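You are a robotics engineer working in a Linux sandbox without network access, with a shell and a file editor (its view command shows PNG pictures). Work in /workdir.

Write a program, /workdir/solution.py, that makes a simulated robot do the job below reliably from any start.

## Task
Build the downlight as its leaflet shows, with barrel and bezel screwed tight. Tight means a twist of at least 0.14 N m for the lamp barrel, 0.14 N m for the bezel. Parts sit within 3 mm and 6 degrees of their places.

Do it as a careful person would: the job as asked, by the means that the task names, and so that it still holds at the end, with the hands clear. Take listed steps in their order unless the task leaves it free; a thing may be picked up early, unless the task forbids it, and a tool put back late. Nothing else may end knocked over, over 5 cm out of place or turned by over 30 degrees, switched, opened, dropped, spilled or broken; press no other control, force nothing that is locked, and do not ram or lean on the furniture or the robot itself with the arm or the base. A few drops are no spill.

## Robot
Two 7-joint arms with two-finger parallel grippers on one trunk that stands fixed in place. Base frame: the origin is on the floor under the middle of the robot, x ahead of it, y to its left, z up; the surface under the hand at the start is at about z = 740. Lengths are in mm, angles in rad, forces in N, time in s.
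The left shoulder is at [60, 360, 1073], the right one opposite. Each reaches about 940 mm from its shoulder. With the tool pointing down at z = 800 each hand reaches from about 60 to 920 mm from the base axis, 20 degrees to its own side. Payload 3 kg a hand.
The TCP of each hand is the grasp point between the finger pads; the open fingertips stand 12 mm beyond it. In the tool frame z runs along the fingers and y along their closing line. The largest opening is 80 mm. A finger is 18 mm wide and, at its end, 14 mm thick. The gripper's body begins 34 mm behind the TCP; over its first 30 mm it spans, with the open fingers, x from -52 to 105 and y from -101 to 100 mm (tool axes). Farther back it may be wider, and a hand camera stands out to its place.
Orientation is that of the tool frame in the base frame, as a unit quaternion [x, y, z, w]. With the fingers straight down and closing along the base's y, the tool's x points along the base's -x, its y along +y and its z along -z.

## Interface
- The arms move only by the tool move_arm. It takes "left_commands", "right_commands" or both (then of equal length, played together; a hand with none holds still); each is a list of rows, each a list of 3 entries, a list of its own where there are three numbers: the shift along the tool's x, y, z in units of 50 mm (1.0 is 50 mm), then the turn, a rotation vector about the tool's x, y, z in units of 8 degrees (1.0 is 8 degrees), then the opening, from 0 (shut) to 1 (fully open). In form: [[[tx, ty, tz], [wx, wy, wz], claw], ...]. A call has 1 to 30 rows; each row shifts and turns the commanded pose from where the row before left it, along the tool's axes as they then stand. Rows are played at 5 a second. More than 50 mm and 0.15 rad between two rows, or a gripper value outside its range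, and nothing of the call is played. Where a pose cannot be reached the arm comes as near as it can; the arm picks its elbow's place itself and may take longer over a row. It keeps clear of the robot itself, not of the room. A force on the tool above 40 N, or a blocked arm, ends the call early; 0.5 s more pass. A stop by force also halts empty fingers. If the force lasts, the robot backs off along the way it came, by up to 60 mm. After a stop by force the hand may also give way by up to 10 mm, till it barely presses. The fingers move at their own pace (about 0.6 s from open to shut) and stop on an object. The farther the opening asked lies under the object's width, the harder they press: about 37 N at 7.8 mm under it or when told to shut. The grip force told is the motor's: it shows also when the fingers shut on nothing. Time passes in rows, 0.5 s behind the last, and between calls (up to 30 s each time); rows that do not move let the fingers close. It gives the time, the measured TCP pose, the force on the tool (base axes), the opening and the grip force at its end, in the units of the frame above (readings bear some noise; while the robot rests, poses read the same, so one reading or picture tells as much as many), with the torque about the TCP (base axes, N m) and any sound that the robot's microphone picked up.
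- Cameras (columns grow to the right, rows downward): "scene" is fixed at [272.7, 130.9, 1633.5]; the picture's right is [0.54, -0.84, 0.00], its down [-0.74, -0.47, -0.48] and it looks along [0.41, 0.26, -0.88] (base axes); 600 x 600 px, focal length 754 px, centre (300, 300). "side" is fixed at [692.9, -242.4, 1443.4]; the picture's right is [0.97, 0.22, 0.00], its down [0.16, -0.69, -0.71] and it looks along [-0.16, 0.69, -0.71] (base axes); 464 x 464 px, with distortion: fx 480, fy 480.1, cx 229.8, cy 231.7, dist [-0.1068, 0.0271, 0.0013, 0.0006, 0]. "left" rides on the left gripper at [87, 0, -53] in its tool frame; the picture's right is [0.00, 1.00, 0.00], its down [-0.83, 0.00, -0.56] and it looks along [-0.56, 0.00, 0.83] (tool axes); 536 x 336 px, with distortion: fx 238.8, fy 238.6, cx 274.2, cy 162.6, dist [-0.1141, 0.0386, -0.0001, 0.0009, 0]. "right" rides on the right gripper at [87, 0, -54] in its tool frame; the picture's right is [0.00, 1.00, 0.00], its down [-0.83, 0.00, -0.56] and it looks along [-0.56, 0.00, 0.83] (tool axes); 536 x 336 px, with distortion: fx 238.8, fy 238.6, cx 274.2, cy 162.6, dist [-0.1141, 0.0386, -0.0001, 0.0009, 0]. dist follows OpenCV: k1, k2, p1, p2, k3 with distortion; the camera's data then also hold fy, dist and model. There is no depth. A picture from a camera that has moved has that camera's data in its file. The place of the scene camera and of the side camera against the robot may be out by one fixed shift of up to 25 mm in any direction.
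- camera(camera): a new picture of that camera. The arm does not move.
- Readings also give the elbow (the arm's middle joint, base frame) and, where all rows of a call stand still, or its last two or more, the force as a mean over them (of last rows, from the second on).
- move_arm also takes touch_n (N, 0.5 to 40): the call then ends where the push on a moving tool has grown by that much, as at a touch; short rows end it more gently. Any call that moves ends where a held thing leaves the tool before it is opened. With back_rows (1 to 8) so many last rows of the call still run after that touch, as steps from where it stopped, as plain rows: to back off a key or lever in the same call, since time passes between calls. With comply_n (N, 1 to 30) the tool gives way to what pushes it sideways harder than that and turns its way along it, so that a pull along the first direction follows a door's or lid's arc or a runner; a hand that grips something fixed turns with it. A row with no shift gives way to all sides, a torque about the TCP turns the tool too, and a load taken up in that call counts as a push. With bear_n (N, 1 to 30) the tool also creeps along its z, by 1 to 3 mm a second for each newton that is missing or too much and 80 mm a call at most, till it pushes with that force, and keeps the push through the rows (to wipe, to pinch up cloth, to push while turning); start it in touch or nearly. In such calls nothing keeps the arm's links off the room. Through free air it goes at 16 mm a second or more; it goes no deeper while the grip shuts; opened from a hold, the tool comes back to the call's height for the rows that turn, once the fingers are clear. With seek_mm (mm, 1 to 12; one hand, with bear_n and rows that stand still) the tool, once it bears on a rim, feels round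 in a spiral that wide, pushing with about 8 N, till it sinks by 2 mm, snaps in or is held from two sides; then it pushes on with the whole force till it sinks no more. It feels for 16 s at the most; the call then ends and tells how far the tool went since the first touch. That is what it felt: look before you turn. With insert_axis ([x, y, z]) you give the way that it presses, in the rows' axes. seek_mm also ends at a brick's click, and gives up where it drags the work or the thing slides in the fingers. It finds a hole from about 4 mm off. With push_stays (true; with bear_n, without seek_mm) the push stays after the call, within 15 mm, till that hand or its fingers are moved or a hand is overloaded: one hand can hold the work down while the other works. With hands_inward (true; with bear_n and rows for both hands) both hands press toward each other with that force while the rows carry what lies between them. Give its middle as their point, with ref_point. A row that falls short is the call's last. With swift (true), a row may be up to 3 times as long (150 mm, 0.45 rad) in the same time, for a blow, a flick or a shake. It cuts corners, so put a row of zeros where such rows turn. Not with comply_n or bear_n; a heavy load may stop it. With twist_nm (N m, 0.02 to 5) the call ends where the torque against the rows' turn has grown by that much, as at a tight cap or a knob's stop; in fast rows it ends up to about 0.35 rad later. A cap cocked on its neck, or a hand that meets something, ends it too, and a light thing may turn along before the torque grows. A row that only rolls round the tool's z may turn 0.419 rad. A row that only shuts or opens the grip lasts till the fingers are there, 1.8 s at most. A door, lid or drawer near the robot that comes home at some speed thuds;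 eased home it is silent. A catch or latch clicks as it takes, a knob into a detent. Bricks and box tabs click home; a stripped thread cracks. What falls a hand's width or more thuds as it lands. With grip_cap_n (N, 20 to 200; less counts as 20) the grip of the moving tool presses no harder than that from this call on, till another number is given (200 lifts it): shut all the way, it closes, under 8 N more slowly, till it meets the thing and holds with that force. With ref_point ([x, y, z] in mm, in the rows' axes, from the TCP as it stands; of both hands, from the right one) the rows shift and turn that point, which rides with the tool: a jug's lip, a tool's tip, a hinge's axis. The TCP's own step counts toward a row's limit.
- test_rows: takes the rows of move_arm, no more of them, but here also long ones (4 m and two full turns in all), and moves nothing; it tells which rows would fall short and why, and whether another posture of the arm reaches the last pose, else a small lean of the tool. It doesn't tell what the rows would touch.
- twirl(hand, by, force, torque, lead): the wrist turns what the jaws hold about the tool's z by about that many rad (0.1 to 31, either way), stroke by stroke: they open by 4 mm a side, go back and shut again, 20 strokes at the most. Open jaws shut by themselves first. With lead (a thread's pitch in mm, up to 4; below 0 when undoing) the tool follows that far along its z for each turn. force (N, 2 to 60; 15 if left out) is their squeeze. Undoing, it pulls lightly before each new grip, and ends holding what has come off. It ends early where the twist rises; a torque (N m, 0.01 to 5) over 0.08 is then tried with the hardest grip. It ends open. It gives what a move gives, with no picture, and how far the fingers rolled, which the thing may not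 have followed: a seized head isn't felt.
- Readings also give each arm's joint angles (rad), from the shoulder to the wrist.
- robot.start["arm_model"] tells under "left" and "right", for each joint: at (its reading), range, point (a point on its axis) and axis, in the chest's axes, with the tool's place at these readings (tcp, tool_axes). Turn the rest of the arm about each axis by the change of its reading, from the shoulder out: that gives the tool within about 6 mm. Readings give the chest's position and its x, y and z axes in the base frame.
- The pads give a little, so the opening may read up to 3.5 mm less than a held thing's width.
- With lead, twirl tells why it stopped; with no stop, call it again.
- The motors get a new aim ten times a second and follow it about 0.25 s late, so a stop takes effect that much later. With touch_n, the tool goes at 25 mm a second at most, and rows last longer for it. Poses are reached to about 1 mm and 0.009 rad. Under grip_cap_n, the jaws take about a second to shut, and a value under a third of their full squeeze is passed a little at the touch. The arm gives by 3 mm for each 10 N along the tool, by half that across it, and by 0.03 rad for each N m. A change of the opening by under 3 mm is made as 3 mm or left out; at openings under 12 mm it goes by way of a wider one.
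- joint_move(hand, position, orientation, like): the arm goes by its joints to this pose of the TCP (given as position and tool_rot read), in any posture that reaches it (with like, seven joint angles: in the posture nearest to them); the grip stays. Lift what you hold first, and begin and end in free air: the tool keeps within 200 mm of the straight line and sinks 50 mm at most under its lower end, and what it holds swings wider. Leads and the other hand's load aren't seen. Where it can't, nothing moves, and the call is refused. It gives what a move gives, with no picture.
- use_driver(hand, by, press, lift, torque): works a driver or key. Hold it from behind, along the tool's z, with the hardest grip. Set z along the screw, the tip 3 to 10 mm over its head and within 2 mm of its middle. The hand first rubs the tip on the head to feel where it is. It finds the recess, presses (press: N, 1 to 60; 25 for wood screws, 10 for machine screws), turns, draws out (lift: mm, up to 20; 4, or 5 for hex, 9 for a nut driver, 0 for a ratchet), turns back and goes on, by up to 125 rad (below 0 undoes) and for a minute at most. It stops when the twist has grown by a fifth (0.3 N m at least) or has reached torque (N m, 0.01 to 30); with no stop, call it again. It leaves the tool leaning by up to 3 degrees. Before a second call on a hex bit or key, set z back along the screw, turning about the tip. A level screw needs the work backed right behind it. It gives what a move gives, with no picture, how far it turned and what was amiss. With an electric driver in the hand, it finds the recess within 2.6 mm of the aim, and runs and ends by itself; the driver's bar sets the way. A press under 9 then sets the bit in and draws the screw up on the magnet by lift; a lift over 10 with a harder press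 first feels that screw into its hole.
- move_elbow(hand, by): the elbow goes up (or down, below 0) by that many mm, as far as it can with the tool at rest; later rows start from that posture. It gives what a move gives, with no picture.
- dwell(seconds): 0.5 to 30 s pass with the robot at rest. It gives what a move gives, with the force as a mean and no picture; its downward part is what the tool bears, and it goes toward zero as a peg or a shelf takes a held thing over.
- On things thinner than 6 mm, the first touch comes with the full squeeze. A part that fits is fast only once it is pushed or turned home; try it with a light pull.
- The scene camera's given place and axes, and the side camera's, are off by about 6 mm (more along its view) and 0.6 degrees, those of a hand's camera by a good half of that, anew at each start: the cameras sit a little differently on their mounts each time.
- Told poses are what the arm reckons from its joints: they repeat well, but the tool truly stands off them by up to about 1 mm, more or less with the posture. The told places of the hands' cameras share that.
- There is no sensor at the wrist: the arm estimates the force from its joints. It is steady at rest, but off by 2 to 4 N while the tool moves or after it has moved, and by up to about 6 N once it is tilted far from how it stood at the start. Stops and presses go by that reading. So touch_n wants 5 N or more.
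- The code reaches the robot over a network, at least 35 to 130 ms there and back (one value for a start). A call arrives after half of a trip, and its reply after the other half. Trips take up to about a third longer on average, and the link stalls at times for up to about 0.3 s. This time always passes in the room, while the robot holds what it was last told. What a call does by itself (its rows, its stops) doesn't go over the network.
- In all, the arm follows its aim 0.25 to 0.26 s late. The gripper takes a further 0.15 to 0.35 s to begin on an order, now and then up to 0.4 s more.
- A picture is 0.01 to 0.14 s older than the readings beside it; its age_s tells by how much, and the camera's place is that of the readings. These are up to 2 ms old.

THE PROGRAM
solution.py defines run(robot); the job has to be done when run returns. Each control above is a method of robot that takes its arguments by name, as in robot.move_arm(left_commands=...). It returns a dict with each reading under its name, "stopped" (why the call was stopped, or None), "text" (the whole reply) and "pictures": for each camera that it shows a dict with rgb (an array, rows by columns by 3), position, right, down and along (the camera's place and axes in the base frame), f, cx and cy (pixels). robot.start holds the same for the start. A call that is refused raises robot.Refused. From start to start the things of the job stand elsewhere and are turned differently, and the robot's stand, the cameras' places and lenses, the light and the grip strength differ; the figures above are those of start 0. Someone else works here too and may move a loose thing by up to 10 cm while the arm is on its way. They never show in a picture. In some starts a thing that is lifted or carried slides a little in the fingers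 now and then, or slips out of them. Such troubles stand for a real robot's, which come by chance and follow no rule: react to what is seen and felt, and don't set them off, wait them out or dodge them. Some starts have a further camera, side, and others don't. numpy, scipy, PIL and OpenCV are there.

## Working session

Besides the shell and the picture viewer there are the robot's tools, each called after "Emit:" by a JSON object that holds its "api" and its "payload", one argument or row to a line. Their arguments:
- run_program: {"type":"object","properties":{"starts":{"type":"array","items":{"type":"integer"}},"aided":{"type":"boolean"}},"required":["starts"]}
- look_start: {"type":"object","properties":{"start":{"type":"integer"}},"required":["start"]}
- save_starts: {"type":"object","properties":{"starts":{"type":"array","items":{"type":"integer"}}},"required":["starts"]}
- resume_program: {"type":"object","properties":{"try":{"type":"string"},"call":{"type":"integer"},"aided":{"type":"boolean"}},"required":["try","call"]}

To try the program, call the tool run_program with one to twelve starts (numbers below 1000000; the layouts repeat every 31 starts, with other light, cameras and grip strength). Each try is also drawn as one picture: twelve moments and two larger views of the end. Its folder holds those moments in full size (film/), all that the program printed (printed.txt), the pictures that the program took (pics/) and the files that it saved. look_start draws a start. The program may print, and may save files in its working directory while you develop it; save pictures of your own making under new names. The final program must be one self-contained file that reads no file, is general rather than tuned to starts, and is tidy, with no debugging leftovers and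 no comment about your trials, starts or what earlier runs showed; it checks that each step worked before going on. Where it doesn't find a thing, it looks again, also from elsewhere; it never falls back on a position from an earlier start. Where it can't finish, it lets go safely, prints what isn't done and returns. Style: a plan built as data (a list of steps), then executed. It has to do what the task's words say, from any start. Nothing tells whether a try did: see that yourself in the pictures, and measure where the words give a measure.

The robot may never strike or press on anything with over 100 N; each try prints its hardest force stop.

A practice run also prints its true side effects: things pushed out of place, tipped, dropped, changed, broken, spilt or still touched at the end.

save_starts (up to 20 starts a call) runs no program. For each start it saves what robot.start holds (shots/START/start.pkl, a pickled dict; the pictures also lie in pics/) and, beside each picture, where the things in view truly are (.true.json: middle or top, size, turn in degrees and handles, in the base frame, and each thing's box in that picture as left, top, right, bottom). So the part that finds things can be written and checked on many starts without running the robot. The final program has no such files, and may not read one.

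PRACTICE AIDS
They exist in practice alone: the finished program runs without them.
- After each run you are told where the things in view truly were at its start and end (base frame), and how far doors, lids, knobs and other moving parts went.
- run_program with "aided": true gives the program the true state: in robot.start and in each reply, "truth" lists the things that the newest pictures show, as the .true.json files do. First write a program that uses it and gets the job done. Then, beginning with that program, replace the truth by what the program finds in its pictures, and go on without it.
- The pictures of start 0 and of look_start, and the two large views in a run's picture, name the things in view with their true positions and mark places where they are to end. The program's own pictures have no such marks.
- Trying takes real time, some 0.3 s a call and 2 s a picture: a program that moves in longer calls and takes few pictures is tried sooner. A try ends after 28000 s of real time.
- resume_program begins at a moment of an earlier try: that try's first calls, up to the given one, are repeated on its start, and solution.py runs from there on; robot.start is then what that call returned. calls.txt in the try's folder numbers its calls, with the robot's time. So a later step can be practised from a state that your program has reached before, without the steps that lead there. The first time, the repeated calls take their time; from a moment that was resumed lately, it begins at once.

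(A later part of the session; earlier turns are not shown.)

```bash
cd /workdir && cat src/h_scout.py
```

```text
# ---------------------------------------------------------------- where things are

# Places to look the table over from: mm from the leaflet, mm from the wall, yaw.
CORNERS = ((120, 170, -60), (120, 400, 60), (310, 400, 60), (310, 170, -60))
SIDES = ((200, 150, -90), (210, 290, 0), (200, 480, 90))


class Scout:
    """Keeps track of the loose parts and of the lamp, which is the heat sink with all that is on it."""

    def __init__(self, hand):
        self.hand, self.pilot, self.eye = hand, Pilot(hand), Eye(hand)
        self.room = self.pilot.room
        self.places = {}                         # of the parts on the table
        self.to_fit = [*CLIPS, *(part for part in ROUND if part is not SINK)]
        self.lifted = None                       # the last part picked up, which may have fallen over
        self.offered = None                      # the last part brought to the lamp, which may be on it
        self.lamp, self.crown = Place(np.zeros(3)), SINK
        self.gauged = np.zeros(3)                # where the lamp stood when its yaw was measured
        self.filled = []                         # the sides of the heat sink that have their clip
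        self.views, self.groups = [], []         # of the last survey
        self.calibrated = False

    def explore(self):
        """Finds the bounds of the table and everything on it."""
        self.hand.park_other()
        views = []
        for station, pitch in (([602, 300, 1047], -34), ([680, 300, 1047], -12)):
            self.pilot.travel(station, [0, pitch, -0.5])
            views.append(self.eye.look())
        self.room.chart(views, self.eye.table)
        views += self.overview(CORNERS)
        self.room.chart(views, self.eye.table)
        self.survey(views)
        self.room.chart(self.views, self.eye.table)
        print("room", self.room.wall, self.room.back, self.room.front)  #DBG

    def tour(self, stations, postures):
        """Takes a picture at each of the stations in each of the postures."""
        views = []
        for posture in postures:
            for station in stations(*posture[:2]):
                self.pilot.travel(station, posture)
                views.append(self.eye.look())
        return views

    def overview(self, spots):
        """Takes a picture of the table from high over each of the spots."""
        views = []
        for back, wall, yaw in spots:
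            def stations(yaw, pitch):
                return [[self.room.back - back, self.room.wall - wall, TABLE + 300] - attitude(yaw, pitch) @ CAMERA]

            views += self.tour(stations, self.pilot.postures(stations, [yaw, yaw / 2, 0], [-25], 80, near=yaw)[:1])
        return views

    def three_sides(self, stations):
        """A posture each for the stations from the right, the front and the left, as far as there is room."""
        return [posture for yaw in (-95, 0, 95)
                for posture in self.pilot.postures(stations, yaw + YAWS[9:16], [0, -15], 80, near=yaw)[:1]]

    def survey(self, views=()):
        """Finds the lamp and all loose parts, looking again from elsewhere if one is missing."""
        views = list(views) or self.overview(CORNERS)
        try:
            self.pick_out(views)
        except Lost:
            print("   again")  #DBG
            self.pick_out(views + self.overview(SIDES))

    def pick_out(self, views):
        """Finds the lamp and all loose parts in these views."""
        held = self.hand.hold and self.hand.hold.part
        self.pick_out_round(views, held)
        self.pick_out_clips(views, held)
        self.mark()
        if self.lifted in ROUND and self.lifted in self.to_fit and not held:
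            self.trace(views, self.lifted)
        print("survey", {part.name: (place.top, place.yaw) for part, place in self.places.items()}, self.lamp)  #DBG

    def pick_out_round(self, views, held):
        """Finds the lamp, by its paddles once it has both, and the round parts that stand upright."""
        eye, tops, taken = self.eye, {}, []
        if len(self.filled) == 2:
            pairs = list(combinations(eye.search_paddles(views, self.room), 2))
            if not pairs:
                raise Lost("the lamp is not to be seen")
            pair = min(pairs, key=lambda two: abs(apart(*two) - 2 * PADDLE_REACH))
            self.lamp.top = at_height(np.mean(pair, 0), self.crown.top)
            taken.append(self.lamp.top)
        for part in sorted(ROUND, key=lambda part: part is self.lifted):
            if part is not held and (part in self.to_fit or part is SINK and not taken):
                top = eye.search(views, part, self.room, [*taken, *tops.values()])
                if top is not None:
                    tops[part] = top
                elif part is not self.lifted or part is SINK:
                    raise Lost(f"the {part.name} is not to be seen")
        self.views, self.groups = views, [(top, eye.sightings(views, part, top, 15)) for part, top in tops.items()]
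        adjusted = adjust(self.groups, None if self.calibrated else eye.mount) if tops else []
        self.places = {part: Place(at_height(top, part.top)) for part, top in zip(tops, adjusted)}
        if SINK in tops:
            self.lamp.top = self.places.pop(SINK).top

    def pick_out_clips(self, views, held):
        """Finds the clips in the lamp, the loose ones and their holder. One that is not in the holder comes first."""
        found = self.eye.search_paddles(views, self.room)
        seated = [paddle for paddle in found if self.offered and self.sits(paddle)]
        if any(apart(*two) > PADDLE_REACH for two in combinations(seated, 2)):
            self.filled = [0, 180]
        elif seated and not self.filled:
            self.filled = [0]
        self.follow_paddles(seated)
        clips = [clip for clip in self.missing_clips() if clip is not held]
        loose = [paddle for paddle in found
                 if all(np.linalg.norm(paddle - self.pocket(side)) > 12 for side in self.filled)][:len(clips)]
        if len(loose) < len(clips):
            raise Lost("a clip is not to be seen")
        for clip, paddle in zip(clips, sorted(loose, key=lambda paddle: -abs(paddle[2] - TABLE - LEVEL.height))):
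            self.places[clip] = Place(paddle, 0, None)
            if abs(paddle[2] - TABLE - clip.top) < 4:
                yaw = clip_yaw(views, paddle, self.eye.table)
                self.places[clip] = Place(at_height(paddle, clip.top), yaw)
                self.room.posts["holder"] = posts(paddle, yaw, range(-89, 0, 21), 26, 16)

    def trace(self, views, part):
        """Finds a round part that has left the hand, whichever way up it is, unless it may be on the lamp."""
        spot = self.places[part].top if part in self.places else self.eye.search_stray(views, self.room)
        if spot is not None:
            self.places[part] = Place(at_height(spot, part.top), 0, None)
            self.mark()
        elif part is not self.offered:
            raise Lost(f"the {part.name} is not to be seen")

    def follow_paddles(self, found):
        """Takes the lamp's yaw from the paddles that belong to it. Returns how far it has turned clockwise."""
        lamp = self.lamp
        ends = [end for end in found if abs(apart(end, lamp.top) - PADDLE_REACH) < 6]
        if not ends or not self.filled:
            return 0.0
        period = 360 / len(self.filled)
        turn = np.mean([wrap(lamp.yaw + self.filled[0] - bearing(end - lamp.top) - 60, period) + 60 for end in ends])
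        lamp.yaw -= turn
        return turn

    def calibrate(self):
        """Looks at one part from three sides to learn how the camera sits on the hand."""
        def stations(yaw, _):
            return [top + 90 * UP + 40 * heading(yaw), top + 60 * UP]

        choices = []
        for part in (SINK, LED, LENS, BEZEL):
            top = self.places.get(part, self.lamp).top
            choices.append((part, top, self.three_sides(stations)))
            if len(choices[-1][2]) == 3:
                break
        part, top, postures = max(choices, key=lambda choice: len(choice[2]))
        views = self.tour(stations, postures)
        self.eye.align(self.views + views)
        sightings = self.eye.sightings(views, part, top, 15)
        top = adjust([(top, 3 * sightings), *self.groups], self.eye.mount)[0]
        print("mount", part.name, self.eye.mount, self.eye.shift, len(views), np.array([np.linalg.norm(view.project(top) - pixel) for view, pixel in sightings]))  #DBG
        if sum(np.linalg.norm(view.project(top) - pixel) < 1.5 for view, pixel in sightings) < 4:
            raise Lost(f"the {part.name} is not where it was")
        self.calibrated = True
        self.pick_out(self.views)

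    def examine(self, part):
        """Looks at a part from three sides to see how it lies."""
        def stations(yaw, _):
            return [guess + 75 * UP + 25 * heading(yaw)]

        guess = self.places[part].top
        views = self.tour(stations, self.three_sides(stations))
        if not views:
            raise Failed(f"the {part.name} is out of reach")
        place = self.eye.place_of(views, part, guess)
        print("examined", part.name, place)  #DBG
        if place is None:
            raise Lost(f"the {part.name} is not where it was")
        self.places[part] = place
        self.mark()

    def pocket(self, side):
        """Where the paddle of the clip on this side of the heat sink belongs."""
        return at_height(self.lamp.top + PADDLE_REACH * heading(self.lamp.yaw + side), PADDLE_HEIGHT)

    def sits(self, paddle):
        """Whether a paddle is that of a clip in a pocket, however the lamp is turned."""
        return abs(apart(paddle, self.lamp.top) - PADDLE_REACH) < 5 and -5 < paddle[2] - TABLE - PADDLE_HEIGHT < 3

    def missing_clips(self):
        return CLIPS[len(self.filled):]

    def mark(self):
        """Tells the room where the parts are."""
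        for name in (*ROUND, *CLIPS, "lamp"):
            self.room.posts.pop(name, None)
        for part, place in self.places.items():
            steps, height = ((0, -18), 23) if part in CLIPS else ((0,), part.top)
            self.room.posts[part] = posts(place.top, place.yaw, steps, part.radius, height)
        lamp, hold = self.lamp, self.hand.hold
        if SINK not in (*self.places, hold and hold.part):
            self.room.posts["lamp"] = np.concatenate([posts(lamp.top, 0, [0], 32, max(46, self.crown.top))] + [
                posts(lamp.top, lamp.yaw + side, (36, 55), 14, 33) for side in self.filled])

    def find_lamp(self, yaw, crown):
        """Measures where the lamp stands and how it is turned, taking its top to be this crown. Returns the views."""
        hand, lamp = self.hand, self.lamp
        guess = at_height(lamp.top, crown.top)

        def stations(yaw, _):
            steep = guess + 100 * UP + 45 * heading(yaw)
            return [steep] if hand.hold and crown is not SINK else [steep, guess + 75 * UP]

        views = self.tour(stations, [self.pilot.best(stations, yaw + YAWS[6:19], [0, 15], hand.opening, near=yaw)])
        top = self.eye.locate(views, crown, guess)
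        print("   lamp", top, None if top is None else top - guess)  #DBG
        if top is None or abs(top[2] - guess[2]) > 5:
            raise Lost(f"the {crown.name} is not where it should be")
        lamp.top, self.crown = at_height(top, crown.top), crown
        known = apart(top, self.gauged) < 5
        if crown is SINK and not (known and hand.hold):
            guesses = lamp.yaw + np.arange(-12, 13, 4) if self.filled or known and self.offered else range(0, 180, 4)
            lamp.yaw += wrap(pockets_yaw(views, top, guesses) - lamp.yaw, 180)
            self.gauged = top
            print("   yaw", round(lamp.yaw, 1))  #DBG
        self.mark()
        return views

    def across(self):
        """The hand's yaw, near its present one, for looking at the lamp across the line of its pockets."""
        return wrap(self.lamp.yaw + 90 - self.hand.yaw / 2, 180) + self.hand.yaw / 2

    def lookout(self, yaw):
        """Where the hand sees the lamp's top and, however the lamp is turned, one of its paddles."""
        return self.lamp.top + 85 * UP + 15 * heading(yaw)

    def watch(self, posture):
        """Looks at the lamp from above. Returns how far it has turned clockwise since the last look."""
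        lamp = self.lamp
        self.pilot.travel(self.lookout(posture[0]), posture, ("lamp",))
        view = self.eye.look()
        top = self.eye.locate([view], self.crown, lamp.top)
        if top is None:
            raise Lost("the lamp is not where it was")
        print("   moved", top - lamp.top)  #DBG
        lamp.top = at_height(top, self.crown.top)
        patches = paddles(view, grid(top, 85, 0.5, PADDLE_HEIGHT), self.eye.table)
        turn = self.follow_paddles([patch.mean(0) for patch in patches])
        print("   turned", round(turn, 1))  #DBG
        return turn
```

```bash
cd /workdir && cat src/a_head.py src/b_arm.py src/c_hand.py src/d_room.py
```

```text
"""Builds the downlight with the left arm, guided by the camera on its hand.

The steps are listed in PLAN at the end. Lengths are in mm, in the base frame unless said otherwise. Yaw, pitch, tilt
and roll are in degrees, joint angles in rad."""
from contextlib import suppress
from dataclasses import dataclass, replace
from itertools import combinations, product

import cv2
import numpy as np
from scipy import ndimage
from scipy.optimize import least_squares, minimize
from scipy.spatial import KDTree
from scipy.spatial.transform import Rotation
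from scipy.stats import siegelslopes

TABLE = 740.0
UP = np.array([0.0, 0.0, 1.0])
YAWS = np.arange(-180, 181, 15)
TIP = 13.0   # the fingertips beyond the TCP
# The hand's camera in the tool frame: its place, and its right, down and along as columns.
CAMERA = np.array([87.0, 0.0, -53.0])
CAMERA_AXES = np.array([[0.0, -0.83, -0.56], [1.0, 0.0, 0.0], [0.0, -0.56, 0.83]])


class Failed(Exception):
    """A step cannot be finished."""


class Lost(Exception):
    """Something is not where it was thought to be: the table has to be looked over again."""


def heading(yaw):
    """The level unit vector that points to yaw (degrees)."""
    return np.array([np.cos(np.radians(yaw)), np.sin(np.radians(yaw)), 0.0])


def attitude(yaw, pitch=0.0):
    """Tool axes for fingers down and the camera facing yaw; pitch swings the fingers that way."""
    return Rotation.from_euler("ZY", [yaw, -pitch], degrees=True).as_matrix() @ np.diag([-1.0, 1.0, -1.0])


SPOKES = np.array([heading(angle) for angle in range(0, 360, 6)])


def bearing(vector):
    return np.degrees(np.arctan2(vector[1], vector[0]))


def apart(one, other):
    """The distance between points as seen from above."""
    return np.linalg.norm(np.asarray(one)[..., :2] - np.asarray(other)[..., :2], axis=-1)


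def at_height(point, height):
    return np.array([point[0], point[1], TABLE + height])


def wrap(angle, period=360.0):
    return (angle + period / 2) % period - period / 2


def both_ways(yaw):
    """The yaws of the hand that lie along a line."""
    return wrap(yaw, 180) + np.array([-180, 0, 180])


def turned(points, yaw):
    cos, sin, _ = heading(yaw)
    return points @ np.array([[cos, sin, 0], [-sin, cos, 0], [0, 0, 1]])


def drum(radius, *heights):
    """Points round an upright cylinder at these heights."""
    return np.concatenate([radius * SPOKES + height * UP for height in heights])


def block(xs, ys, zs):
    return np.array([(x, y, z) for x in xs for y in ys for z in zs], float)


def grid(centre, span, pitch, height):
    """A level square of points, span to each side of the centre and this high above the table."""
    steps = np.arange(-span, span + pitch / 2, pitch)
    x, y = np.meshgrid(centre[0] + steps, centre[1] + steps, indexing="ij")
    return np.dstack([x, y, np.full_like(x, TABLE + height)])


# ---------------------------------------------------------------- the parts


@dataclass(frozen=True, eq=False)
class Edge:
    """The outline of convex solids, given from the centre of a part's top."""
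    solids: tuple
    contrast: int = 0             # 1 where it is lighter outside, -1 where darker, 0 for either
    cover: np.ndarray = None      # a solid that hides some of it
    slack: tuple = (9, 9, 9, 4)   # how freely a fit may shift it (mm), turn it (degrees) and widen it (pixels)


@dataclass(frozen=True, eq=False)
class Part:
    """A part as it stands on the table. Heights count from its foot."""
    name: str
    radius: float
    top: float
    edge: Edge = None
    rims: tuple = ()    # radii of the edges on its top
    rings: tuple = ()   # bands of its top: radii, and the ranges of lightness and of warmth against the table
    foot: tuple = ()    # if its foot looks much like its top: a radius where the foot has an edge, and one where not


ANY = (-9, 9)
SINK = Part("heat sink", 33, 40, Edge((drum(20, 0, -7.5),), -1), (20,),
            (((0, 16), (0.05, 0.9), (-0.32, -0.08)), ((22, 26), (-9, -0.33), ANY)))
LED = Part("LED module", 17, 7.5, Edge((drum(17, 0),)), (17, 6.5),
           (((0, 4), ANY, (0.25, 9)), ((10, 15), (0, 0.6), (-0.25, 0))))
BARREL = Part("barrel", 24, 34, Edge((drum(20.2, 0),), 1), (20.5, 22.5),
              (((0, 16), (-9, -0.55), ANY), ((21, 23), (-0.2, 0.3), (-0.2, -0.07)),
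               ((25, 28), (-0.5, 0), (-0.08, 0.3))), (23.8, 22.2))
REFLECTOR = Part("reflector", 20, 20, Edge((drum(20, 0, -20),), 1), (20,),
                 (((4, 14), (-0.65, -0.1), (-0.25, 0.3)), ((18, 22), (-0.9, -0.38), ANY)))
LENS = Part("lens", 20, 12, Edge((drum(19.7, 0),)), (20,),
            (((0, 16), (0.05, 0.5), (-0.4, -0.26)), ((22, 26), (-0.35, 0.1), (-0.1, 0.3))), (17.3, 15))
BEZEL = Part("bezel", 30, 21, Edge((drum(17, -1.7),), 1), (17, 30),
             (((0, 13), (-9, -0.5), ANY), ((20, 27), (0, 0.8), (-0.3, -0.1))))
CLIPS = (Part("first clip", 13, 20), Part("second clip", 13, 20))
ROUND = (LED, LENS, SINK, BEZEL, BARREL, REFLECTOR)
# The heat sink's two pockets, with x along the line through them.
POCKETS = Edge(tuple(block((20 * side, 32 * side), (-9, 9), (-16, -40)) for side in (-1, 1)), 1,
               np.r_[drum(25, -8, -40), drum(20, 0)], (0.03, 0.03, 30, 1))
# A clip is reckoned from the middle of its orange paddle, with x to the paddle's tip and the leg pointing down.
PADDLE = block((-10.2, 10.2), (-7, 7), (-2.7, 2.7))
STEEL = np.r_[block(range(-24, -12, 2), (-6.2, 6.2), [0]), block([-27], (-6.5, 0, 6.5), range(-14, 0, 2))]
CLIP_LENGTH, CLIP_MIDDLE = 39.0, -9.3
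PADDLE_REACH, PADDLE_HEIGHT = 55.4, 28.0   # of a clip in the heat sink


@dataclass(frozen=True)
class Lie:
    """A way in which a part comes to rest: the height that a clip's paddle seems to be at, the tilt and the roll."""
    height: float
    tilt: float = 0
    roll: float = 0


LEVEL = Lie(20)
CLIP_LIES = (LEVEL, Lie(7.7, 16), Lie(10.5, 0, 90), Lie(10.5, 0, -90), Lie(5, 0, 180))
ON_ITS_SIDE, UPSIDE_DOWN = Lie(0, 0, 90), Lie(0, 0, 180)


# ---------------------------------------------------------------- the arm and the hand

SHOULDER = np.array([60.0, 360.0])
# Spheres round the links of the upright left arm: joint, x, y, z from the shoulder, radius.
LINKS = np.array([
    (1, 0, -70, 0, 65), (1, 0, 0, 130, 62), (2, 0, 0, 200, 58), (2, 40, -30, 280, 62), (2, 82, -58, 316, 64),
    (3, 82, 58, 316, 64), (3, 40, 30, 360, 62), (3, 0, 0, 410, 58), (4, 0, 0, 470, 58), (4, 0, -30, 520, 52),
    (4, 0, -70, 580, 35), (4, 0, -80, 640, 40), (4, 0, -72, 700, 62), (4, 0, -20, 700, 55), (5, 0, 12, 700, 54),
    (5, -88, 0, 700, 52), (5, -88, 0, 655, 50), (6, -88, 0, 770, 46)], float)
# Spheres round the gripper's body and camera: x, y, z in the tool frame, radius.
BODY = np.array(
    [(x, y, -43, 9) for x in (-12, 12) for y in np.linspace(-93, 93, 9)]
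    + [(x, y, -100, 10) for x in (-20, 20) for y in (-92, 92)]
    + [(-42, y, z, 10) for y in (-8, 8) for z in (-53, -72)]
    + [(x, y, z, 8) for x in (85, 105) for y in (-8, 8) for z in (-54, -76)] + [(55, 0, -66, 18)], float)
# Spheres round one finger, with y counted from its pad.
FINGER = np.array([(x, y, z, 4) for x in (-5, 5) for y, z in ((4, 9), (10, 9), (12, -2), (18, -14), (23, -26))], float)


class Kinematics:
    """The left arm's model. Its methods take many postures at once."""

    def __init__(self, start):
        model = start["arm_model"]["left"]
        chest, axes = np.array(start["chest position"]), np.array(start["chest axes"])
        self.at, self.range = np.array(model["at"]), np.array(model["range"])
        self.point = chest + np.array(model["point"]) @ axes
        self.axis = np.array(model["axis"]) @ axes
        self.axis /= np.linalg.norm(self.axis, axis=1, keepdims=True)
        self.tcp, self.tool = chest + np.array(model["tcp"]) @ axes, (np.array(model["tool_axes"]) @ axes).T
        self.shoulder = self.point[0]
        self.link = LINKS[:, 0].astype(int)
        turn, shift = self.frames(np.zeros((1, 7)))
        self.centres = np.einsum("kji,kj->ki", turn[0, self.link], self.shoulder + LINKS[:, 1:4] - shift[0, self.link])

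    def frames(self, q):
        """How each link is turned and shifted from where the model has it."""
        turn, shift = np.tile(np.eye(3), (len(q), 1, 1)), np.zeros((len(q), 3))
        turns, shifts = [], []
        for i in range(7):
            step = Rotation.from_rotvec(np.outer(q[:, i] - self.at[i], self.axis[i])).as_matrix()
            shift = shift + np.einsum("nij,nj->ni", turn, self.point[i] - step @ self.point[i])
            turn = turn @ step
            turns.append(turn)
            shifts.append(shift)
        return np.stack(turns, 1), np.stack(shifts, 1)

    def solve(self, position, yaw, pitch, swivel):
        """Joint angles for these poses with the third joint at swivel, and which of them are reached.

        Yaws a full turn apart count as different postures of the wrist."""
        position = np.atleast_2d(position)
        yaw, pitch, swivel, _ = np.broadcast_arrays(yaw, pitch, swivel, position[:, 0])
        want = Rotation.from_euler("ZY", np.c_[yaw, -pitch], degrees=True).as_matrix() @ attitude(0)
        away = position - self.shoulder
        azimuth = np.arctan2(away[:, 1], away[:, 0])
        q = np.tile([0.0, 0.5, 0.0, 2.0, 0.0, 0.7, 0.0], (len(yaw), 1))
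        q[:, 0], q[:, 2], q[:, 4] = -azimuth - 0.9 * swivel, swivel, -0.6 * swivel
        q[:, 6] = np.radians(yaw) - azimuth + 0.6 * swivel
        free = [0, 1, 3, 4, 5, 6]
        for _ in range(25):
            turn, shift = self.frames(q)
            tcp = turn[:, 6] @ self.tcp + shift[:, 6]
            twist = Rotation.from_matrix(want @ (turn[:, 6] @ self.tool).transpose(0, 2, 1)).as_rotvec()
            error = np.c_[(position - tcp) / 300, twist]
            if np.abs(error).max() < 1e-4:
                break
            axis = np.einsum("nkij,kj->nki", turn, self.axis)
            lever = tcp[:, None] - np.einsum("nkij,kj->nki", turn, self.point) - shift
            rate = np.concatenate([np.cross(axis, lever) / 300, axis], 2)[:, free]
            step = np.linalg.solve(rate @ rate.transpose(0, 2, 1) + 1e-4 * np.eye(6), rate @ error[..., None])[..., 0]
            q[:, free] += step * np.minimum(1, 0.4 / np.abs(step).max(1, keepdims=True).clip(1e-9))
            q = np.clip(q, self.range[:, 0] + 0.08, self.range[:, 1] - 0.08)
        return q, np.abs(error).max(1) < 1e-3

    def spheres(self, q, opening):
        """Centres and radii of the spheres round the links, the gripper's body and the fingers."""
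        turn, shift = self.frames(q)
        links = np.einsum("nkij,kj->nki", turn[:, self.link], self.centres) + shift[:, self.link]
        finger = FINGER + [0, opening / 2, 0, 0]
        hand = np.r_[BODY, finger, finger * [1, -1, 1, 1]]
        placed = np.einsum("nij,kj->nki", turn[:, 6], self.tcp + hand[:, :3] @ self.tool.T) + shift[:, 6, None]
        return np.concatenate([links, placed], 1), np.r_[LINKS[:, 4], hand[:, 3]]


@dataclass
class Hold:
    """How a part sits in the hand."""
    part: Part
    width: float
    corners: np.ndarray         # round it, in the tool frame
    twist: float = 0            # its yaw less that of the hand
    pitch: float = 0            # the hand's pitch at which it is level
    offset: np.ndarray = None   # its foot from the TCP at that pitch: forward, sideways, up
    view: "View" = None         # taken as it was gripped
    face: np.ndarray = None     # a grid over its top at that time


class Hand:
    """The left hand. Rows are relative, so it keeps track of the pose that it was last told."""

    def __init__(self, robot):
        self.robot = robot
        self.opening, self.yaw = 80.0, 0.0
        self.hold = None
        self.read(robot.start)
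        self.resync()

    def read(self, reply):
        self.position = np.array(reply["left_position"], float)
        self.tool = Rotation.from_quat(reply["left_tool_rot"]).as_matrix()
        self.joints = np.array(reply["left_joint angles"], float)
        self.force = np.array(reply["left_contact_force"], float)
        self.torque = reply["left_ft_torque"][2]
        self.width = reply["left_gripper_width"]

    def went_through(self, reply):
        """Takes in the reply to a move and tells whether it ran to its end."""
        self.read(reply)
        if reply["stopped"]:
            self.resync()
        if self.hold and (self.width < self.hold.width - 4 or "left the tool" in str(reply["stopped"])):
            name, self.hold = self.hold.part.name, None
            raise Lost(f"the {name} slips out of the fingers")
        return not reply["stopped"]

    def resync(self):
        """Takes the measured pose for the told one."""
        self.aim, self.axes = self.position.copy(), self.tool.copy()
        self.yaw += wrap(np.degrees(np.arctan2(-self.tool[0, 1], self.tool[1, 1])) - self.yaw)
        self.pitch = np.degrees(np.arctan2(self.tool[:, 2] @ heading(self.yaw), -self.tool[2, 2]))

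    def rows(self, position, yaw, step):
        """The rows, none longer than step, that lead on to this position and yaw."""
        turn = Rotation.from_matrix(self.axes.T @ attitude(yaw, self.pitch)).as_rotvec()
        count = int(max(np.linalg.norm(position - self.aim) / step, np.linalg.norm(turn) / 0.145)) + 1
        rows = []
        for left in range(count, 0, -1):
            shift = np.round(self.axes.T @ (position - self.aim) / left, 1)
            self.aim = self.aim + self.axes @ shift
            self.axes = self.axes @ Rotation.from_rotvec(turn / count).as_matrix()
            rows.append([(shift / 50).tolist(), (np.degrees(turn) / count / 8).tolist(), self.opening / 80])
        self.yaw = yaw
        return rows

    def glide(self, *positions, yaw=None, step=25.0, **options):
        """Goes in straight lines through the positions. Returns False if it was stopped."""
        rows = [row for position in positions for row in self.rows(position, self.yaw if yaw is None else yaw, step)]
        for first in range(0, len(rows), 30):
            if not self.went_through(self.robot.move_arm(left_commands=rows[first:first + 30], **options)):
                return False
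        return True

    def jaws(self, opening):
        self.opening = float(np.clip(opening, 0, 80))
        self.went_through(self.robot.move_arm(left_commands=[[[0, 0, 0], [0, 0, 0], self.opening / 80]]))

    def hop(self, pose, joints):
        """Goes by the joints to a pose: x, y, z, yaw, pitch."""
        reply = self.robot.joint_move(hand="left", position=pose[:3].tolist(), like=joints.tolist(),
                                      orientation=Rotation.from_matrix(attitude(*pose[3:5])).as_quat().tolist())
        if not self.went_through(reply):
            raise Failed(f"the arm was stopped on its way ({reply['stopped']})")
        self.resync()
        self.yaw, self.pitch = pose[3:5]

    def park_other(self):
        """Takes the right hand out of the way."""
        start = self.robot.start
        way = np.array([450.0, -330.0, 1100.0]) - start["right_position"]
        shift = Rotation.from_quat(start["right_tool_rot"]).inv().apply(way) / 12 / 50
        self.robot.move_arm(right_commands=[[shift.tolist(), [0, 0, 0], 1.0]] * 12)


# ---------------------------------------------------------------- keeping clear of the room

LEAFLET_LEAN, LEAFLET_MARGIN = np.radians(36), 8
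SWIVELS = (-1.3, -0.9, -0.5, -0.1, 0.3)        # angles of the third joint, which set the elbow's place
SWIVEL_PER_TURN = 0.0036                       # how the arm shifts that joint for each degree that the hand turns
HOP = np.array([150, 150, 150, 60, 30, 0.6])   # the most that a pose changes in one move by the joints


def is_bare(tones):
    """Whether these tones, counted from the table's, are those of the table in light or in shade."""
    light, warm, green = tones.transpose(2, 0, 1)
    return (np.hypot(warm, 1.5 * green) < 0.06) & (light > -1)


def carve(views, points, table, grain=5):
    """Which points of a grid some view shows the bare table through, and which are seen but hide it in all views.

    What is narrower than grain steps of the grid is passed over."""
    bare, shown = np.zeros((2, *points.shape[:2]), bool)
    for view in views:
        tones, seen = view.at(points)
        bare |= seen & is_bare(cv2.GaussianBlur(tones - table, (0, 0), 0.8))
        shown |= seen
    bare = ndimage.binary_closing(ndimage.binary_opening(bare), np.ones((grain, grain)))
    return bare, shown & ~bare


def posts(point, yaw, steps, radius, height):
    """A row of posts, these steps from a point along yaw."""
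    return np.array([(*(point + step * heading(yaw))[:2], radius, height) for step in steps])


class Room:
    """What the arm must keep clear of. Things are posts: x, y, radius, height."""

    def __init__(self, wall):
        self.wall, self.front, self.back = wall, 0.0, 830.0
        self.planes = np.array([[0.0, -1.0, 0.0, wall]])
        self.posts = {}

    def chart(self, views, table):
        """Reads the room off where the views show the table to be bare."""
        points = grid((600, 300), 520, 4, 0)
        self.chart_bounds(views, points, table)
        self.chart_things(views, points, table)

    def chart_bounds(self, views, points, table):
        """Finds the wall, the leaflet and the table's front edge."""
        labels, _ = ndimage.label(carve(views, points, table)[0])
        bare = labels == np.bincount(labels[labels > 0]).argmax()
        x, y = points[..., 0], points[..., 1]
        self.wall = np.percentile(np.where(bare, y, 0).max(1)[np.abs(x[:, 0] - 580) < 120], 70)
        lanes = np.abs(y[0] - self.wall + 285) < 155
        self.front = np.median(np.where(bare, x, np.inf).min(0)[lanes])
        slant, offset = siegelslopes(np.where(bare, x, 0).max(0)[lanes], y[0, lanes])
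        self.back = offset + slant * (self.wall - 285)
        leaflet = np.r_[np.array([-1, slant]) / np.hypot(1, slant) * np.cos(LEAFLET_LEAN), np.sin(LEAFLET_LEAN)]
        self.planes = np.array([[0, -1, 0, self.wall], [*leaflet, -leaflet @ [offset, 0, TABLE] - LEAFLET_MARGIN]])

    def chart_things(self, views, points, table):
        """Finds what is not part of the job: tall clutter, low litter and the tape across the table."""
        def note(name, feet, radius, height):
            self.posts[name] = np.c_[feet[:, :2], np.tile([radius, height], (len(feet), 1))]

        x, y = points[..., 0], points[..., 1]
        beside_leaflet = (y < self.wall - 515) & (x < self.back + 20)
        region = (self.on_table(points) | beside_leaflet) & (y > self.wall - 680) & (x > self.front + 40)
        parts = [name for name in self.posts if name not in ("clutter", "litter", "tape")]
        region &= self.gap(points.reshape(-1, 3), parts).reshape(x.shape) > 8
        low, high = (ndimage.binary_opening(region & carve(views, points + height * UP, table)[1], np.ones((8, 8)))
                     for height in (0, 70))
        clutter = ndimage.binary_propagation(low, mask=low | high)
        note("clutter", points[::3, ::3][clutter[::3, ::3]], 11, 100)
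        hidden = carve(views, points, table, 1)[1]
        tape = ndimage.binary_dilation(ndimage.binary_opening(hidden, np.ones((60, 1))))
        note("tape", points[region & tape][::4], 3, -50)
        litter = region & hidden & ~tape & ~ndimage.binary_dilation(clutter, iterations=4)
        note("litter", points[ndimage.binary_opening(litter, np.ones((3, 3)))][::3], 14, 13)

    def on_table(self, points):
        """Which points are over the table, between its front edge, the wall and the leaflet."""
        feet = points * [1, 1, 0] + TABLE * UP
        return ((feet @ self.planes[:, :3].T + self.planes[:, 3]).min(-1) > 10) & (points[..., 0] > self.front)

    def area(self, span, pitch, height):
        """A grid over the middle of the table."""
        return grid((self.back - 230, self.wall - 290), span, pitch, height)

    def gap(self, points, names):
        """How far the points are from the things named, as seen from above."""
        things = np.concatenate([np.zeros((0, 4)), *(self.posts[name] for name in names)])
        return (apart(points[:, None], things) - things[:, 2]).min(1, initial=1000)

    def margin(self, points):
        """How far the points are from being too near the bounds or the clutter for the hand to work there."""
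        wall, leaflet = ((points * [1, 1, 0] + TABLE * UP) @ self.planes[:, :3].T + self.planes[:, 3]).T
        distance = apart(points, SHOULDER)
        return np.min([wall - 145, leaflet - 80, points[:, 0] - self.front - 60, distance - 340, 720 - distance,
                       self.gap(points, ["clutter"]) - 85], 0)

    def clearance(self, centres, radii, spared=()):
        """The least gap between each set of spheres and the room.

        The fingers may touch the table and what is spared. Litter may be flat, so it never closes the gap."""
        gap = (centres @ self.planes[:, :3].T + self.planes[:, 3]).min(-1) - radii
        underside, bulky = centres[..., 2] - radii - TABLE, np.arange(len(radii)) < len(LINKS) + len(BODY)
        gap = np.where(bulky, np.minimum(gap, underside), gap)
        for name, thing in self.posts.items():
            low = (underside < 150) & (bulky | (name not in spared))
            if len(thing) and low.any():
                points, ranks = centres[low], np.arange(1, 6)[:len(thing)]
                nearest = thing[KDTree(thing[:, :2]).query(points[:, :2], ranks)[1]]
                side, above = apart(points[:, None], nearest) - nearest[..., 2], points[:, 2:] - TABLE - nearest[..., 3]
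                distance = np.hypot(side.clip(0), above.clip(0)) + np.maximum(side, above).clip(None, 0)
                distance = distance.min(-1) - np.broadcast_to(radii, low.shape)[low]
                gap[low] = np.minimum(gap[low], distance.clip(-9) + 12 if name == "litter" else distance)
        return gap.min(-1)


class Pilot:
    """Chooses postures and ways that keep the whole arm clear. A pose is x, y, z, yaw, pitch, swivel."""

    def __init__(self, hand):
        self.hand, self.arm = hand, Kinematics(hand.robot.start)
        centres, radii = self.arm.spheres(hand.joints[None], 80)
        self.room = Room(max(530, (centres[0, :, 1] + radii).max() + 5))

    def check(self, poses, opening, spared=()):
        """The joint angles and the clearance at each pose. One that is out of reach has none."""
        joints, reached = self.arm.solve(poses[:, :3], *poses[:, 3:].T)
        return joints, np.where(reached, self.room.clearance(*self.arm.spheres(joints, opening), spared), -100)

    def postures(self, stations, yaws, pitches, opening, spared=(), near=0, sweep=(0,), swing=()):
        """Each yaw, pitch and swivel that is clear at all of stations(yaw, pitch), the best first.

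        sweep lists the clockwise turns that the hand is to make from there, swing the pitches that it is to take."""
        options = np.array(list(product(yaws, pitches, SWIVELS)), float).reshape(-1, 3)
        if not len(options):
            return options
        poses = np.array([[*station, yaw - turn, pitch, swivel + turn * SWIVEL_PER_TURN]
                          for yaw, first, swivel in options for pitch in (first, *swing)
                          for station in stations(yaw, pitch) for turn in sweep])
        joints, gap = self.check(poses, opening, spared)
        wrist_straight = bool(swing) & (joints[:, 5] < 0.2)
        gap = np.where(wrist_straight, 0, gap).reshape(len(options), -1).min(1)
        order = np.argsort(np.abs(options - [near, 0, -0.5]) @ [0.02, 0.4, 4] - gap.clip(None, 25))
        return options[order][gap[order] > 2]

    def best(self, *wishes, **more):
        postures = self.postures(*wishes, **more)
        if not len(postures):
            raise Failed("there is no room for the hand")
        return postures[0]

    def travel(self, position, posture, spared=()):
        """Goes to a pose in short hops: straight if that is clear, else by way of the middle of the table."""
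        hand, room = self.hand, self.room
        here, goal = np.r_[hand.position, hand.yaw, hand.pitch, hand.joints[2]], np.r_[position, posture]
        enough = min(15, self.check(np.array([here, goal]), hand.opening, spared)[1].min() - 1)
        middle = [room.back - 220, room.wall - 260, TABLE + 210]
        best = -np.inf
        for swivel in (None, -0.5, 0.0, 0.4, -0.9):
            via = [] if swivel is None else [np.r_[middle, end[3], 0, swivel] for end in (here, goal)]
            legs = zip([here, *via], [*via, goal])
            poses = np.concatenate([np.linspace(a, b, 3 * int((np.abs(b - a) / HOP).max()) + 4)[1:] for a, b in legs])
            joints, gaps = self.check(poses, hand.opening, spared)
            if gaps.min() > best:
                best, way = gaps.min(), zip(poses[2::3], joints[2::3])
            if best > max(enough, 2):
                break
        if best < 15: print("   travel gap", round(best, 1), swivel, goal)  #DBG
        if best < 0:
            raise Failed("no clear way for the arm")
        for pose, joints in way:
            hand.hop(pose, joints)
```

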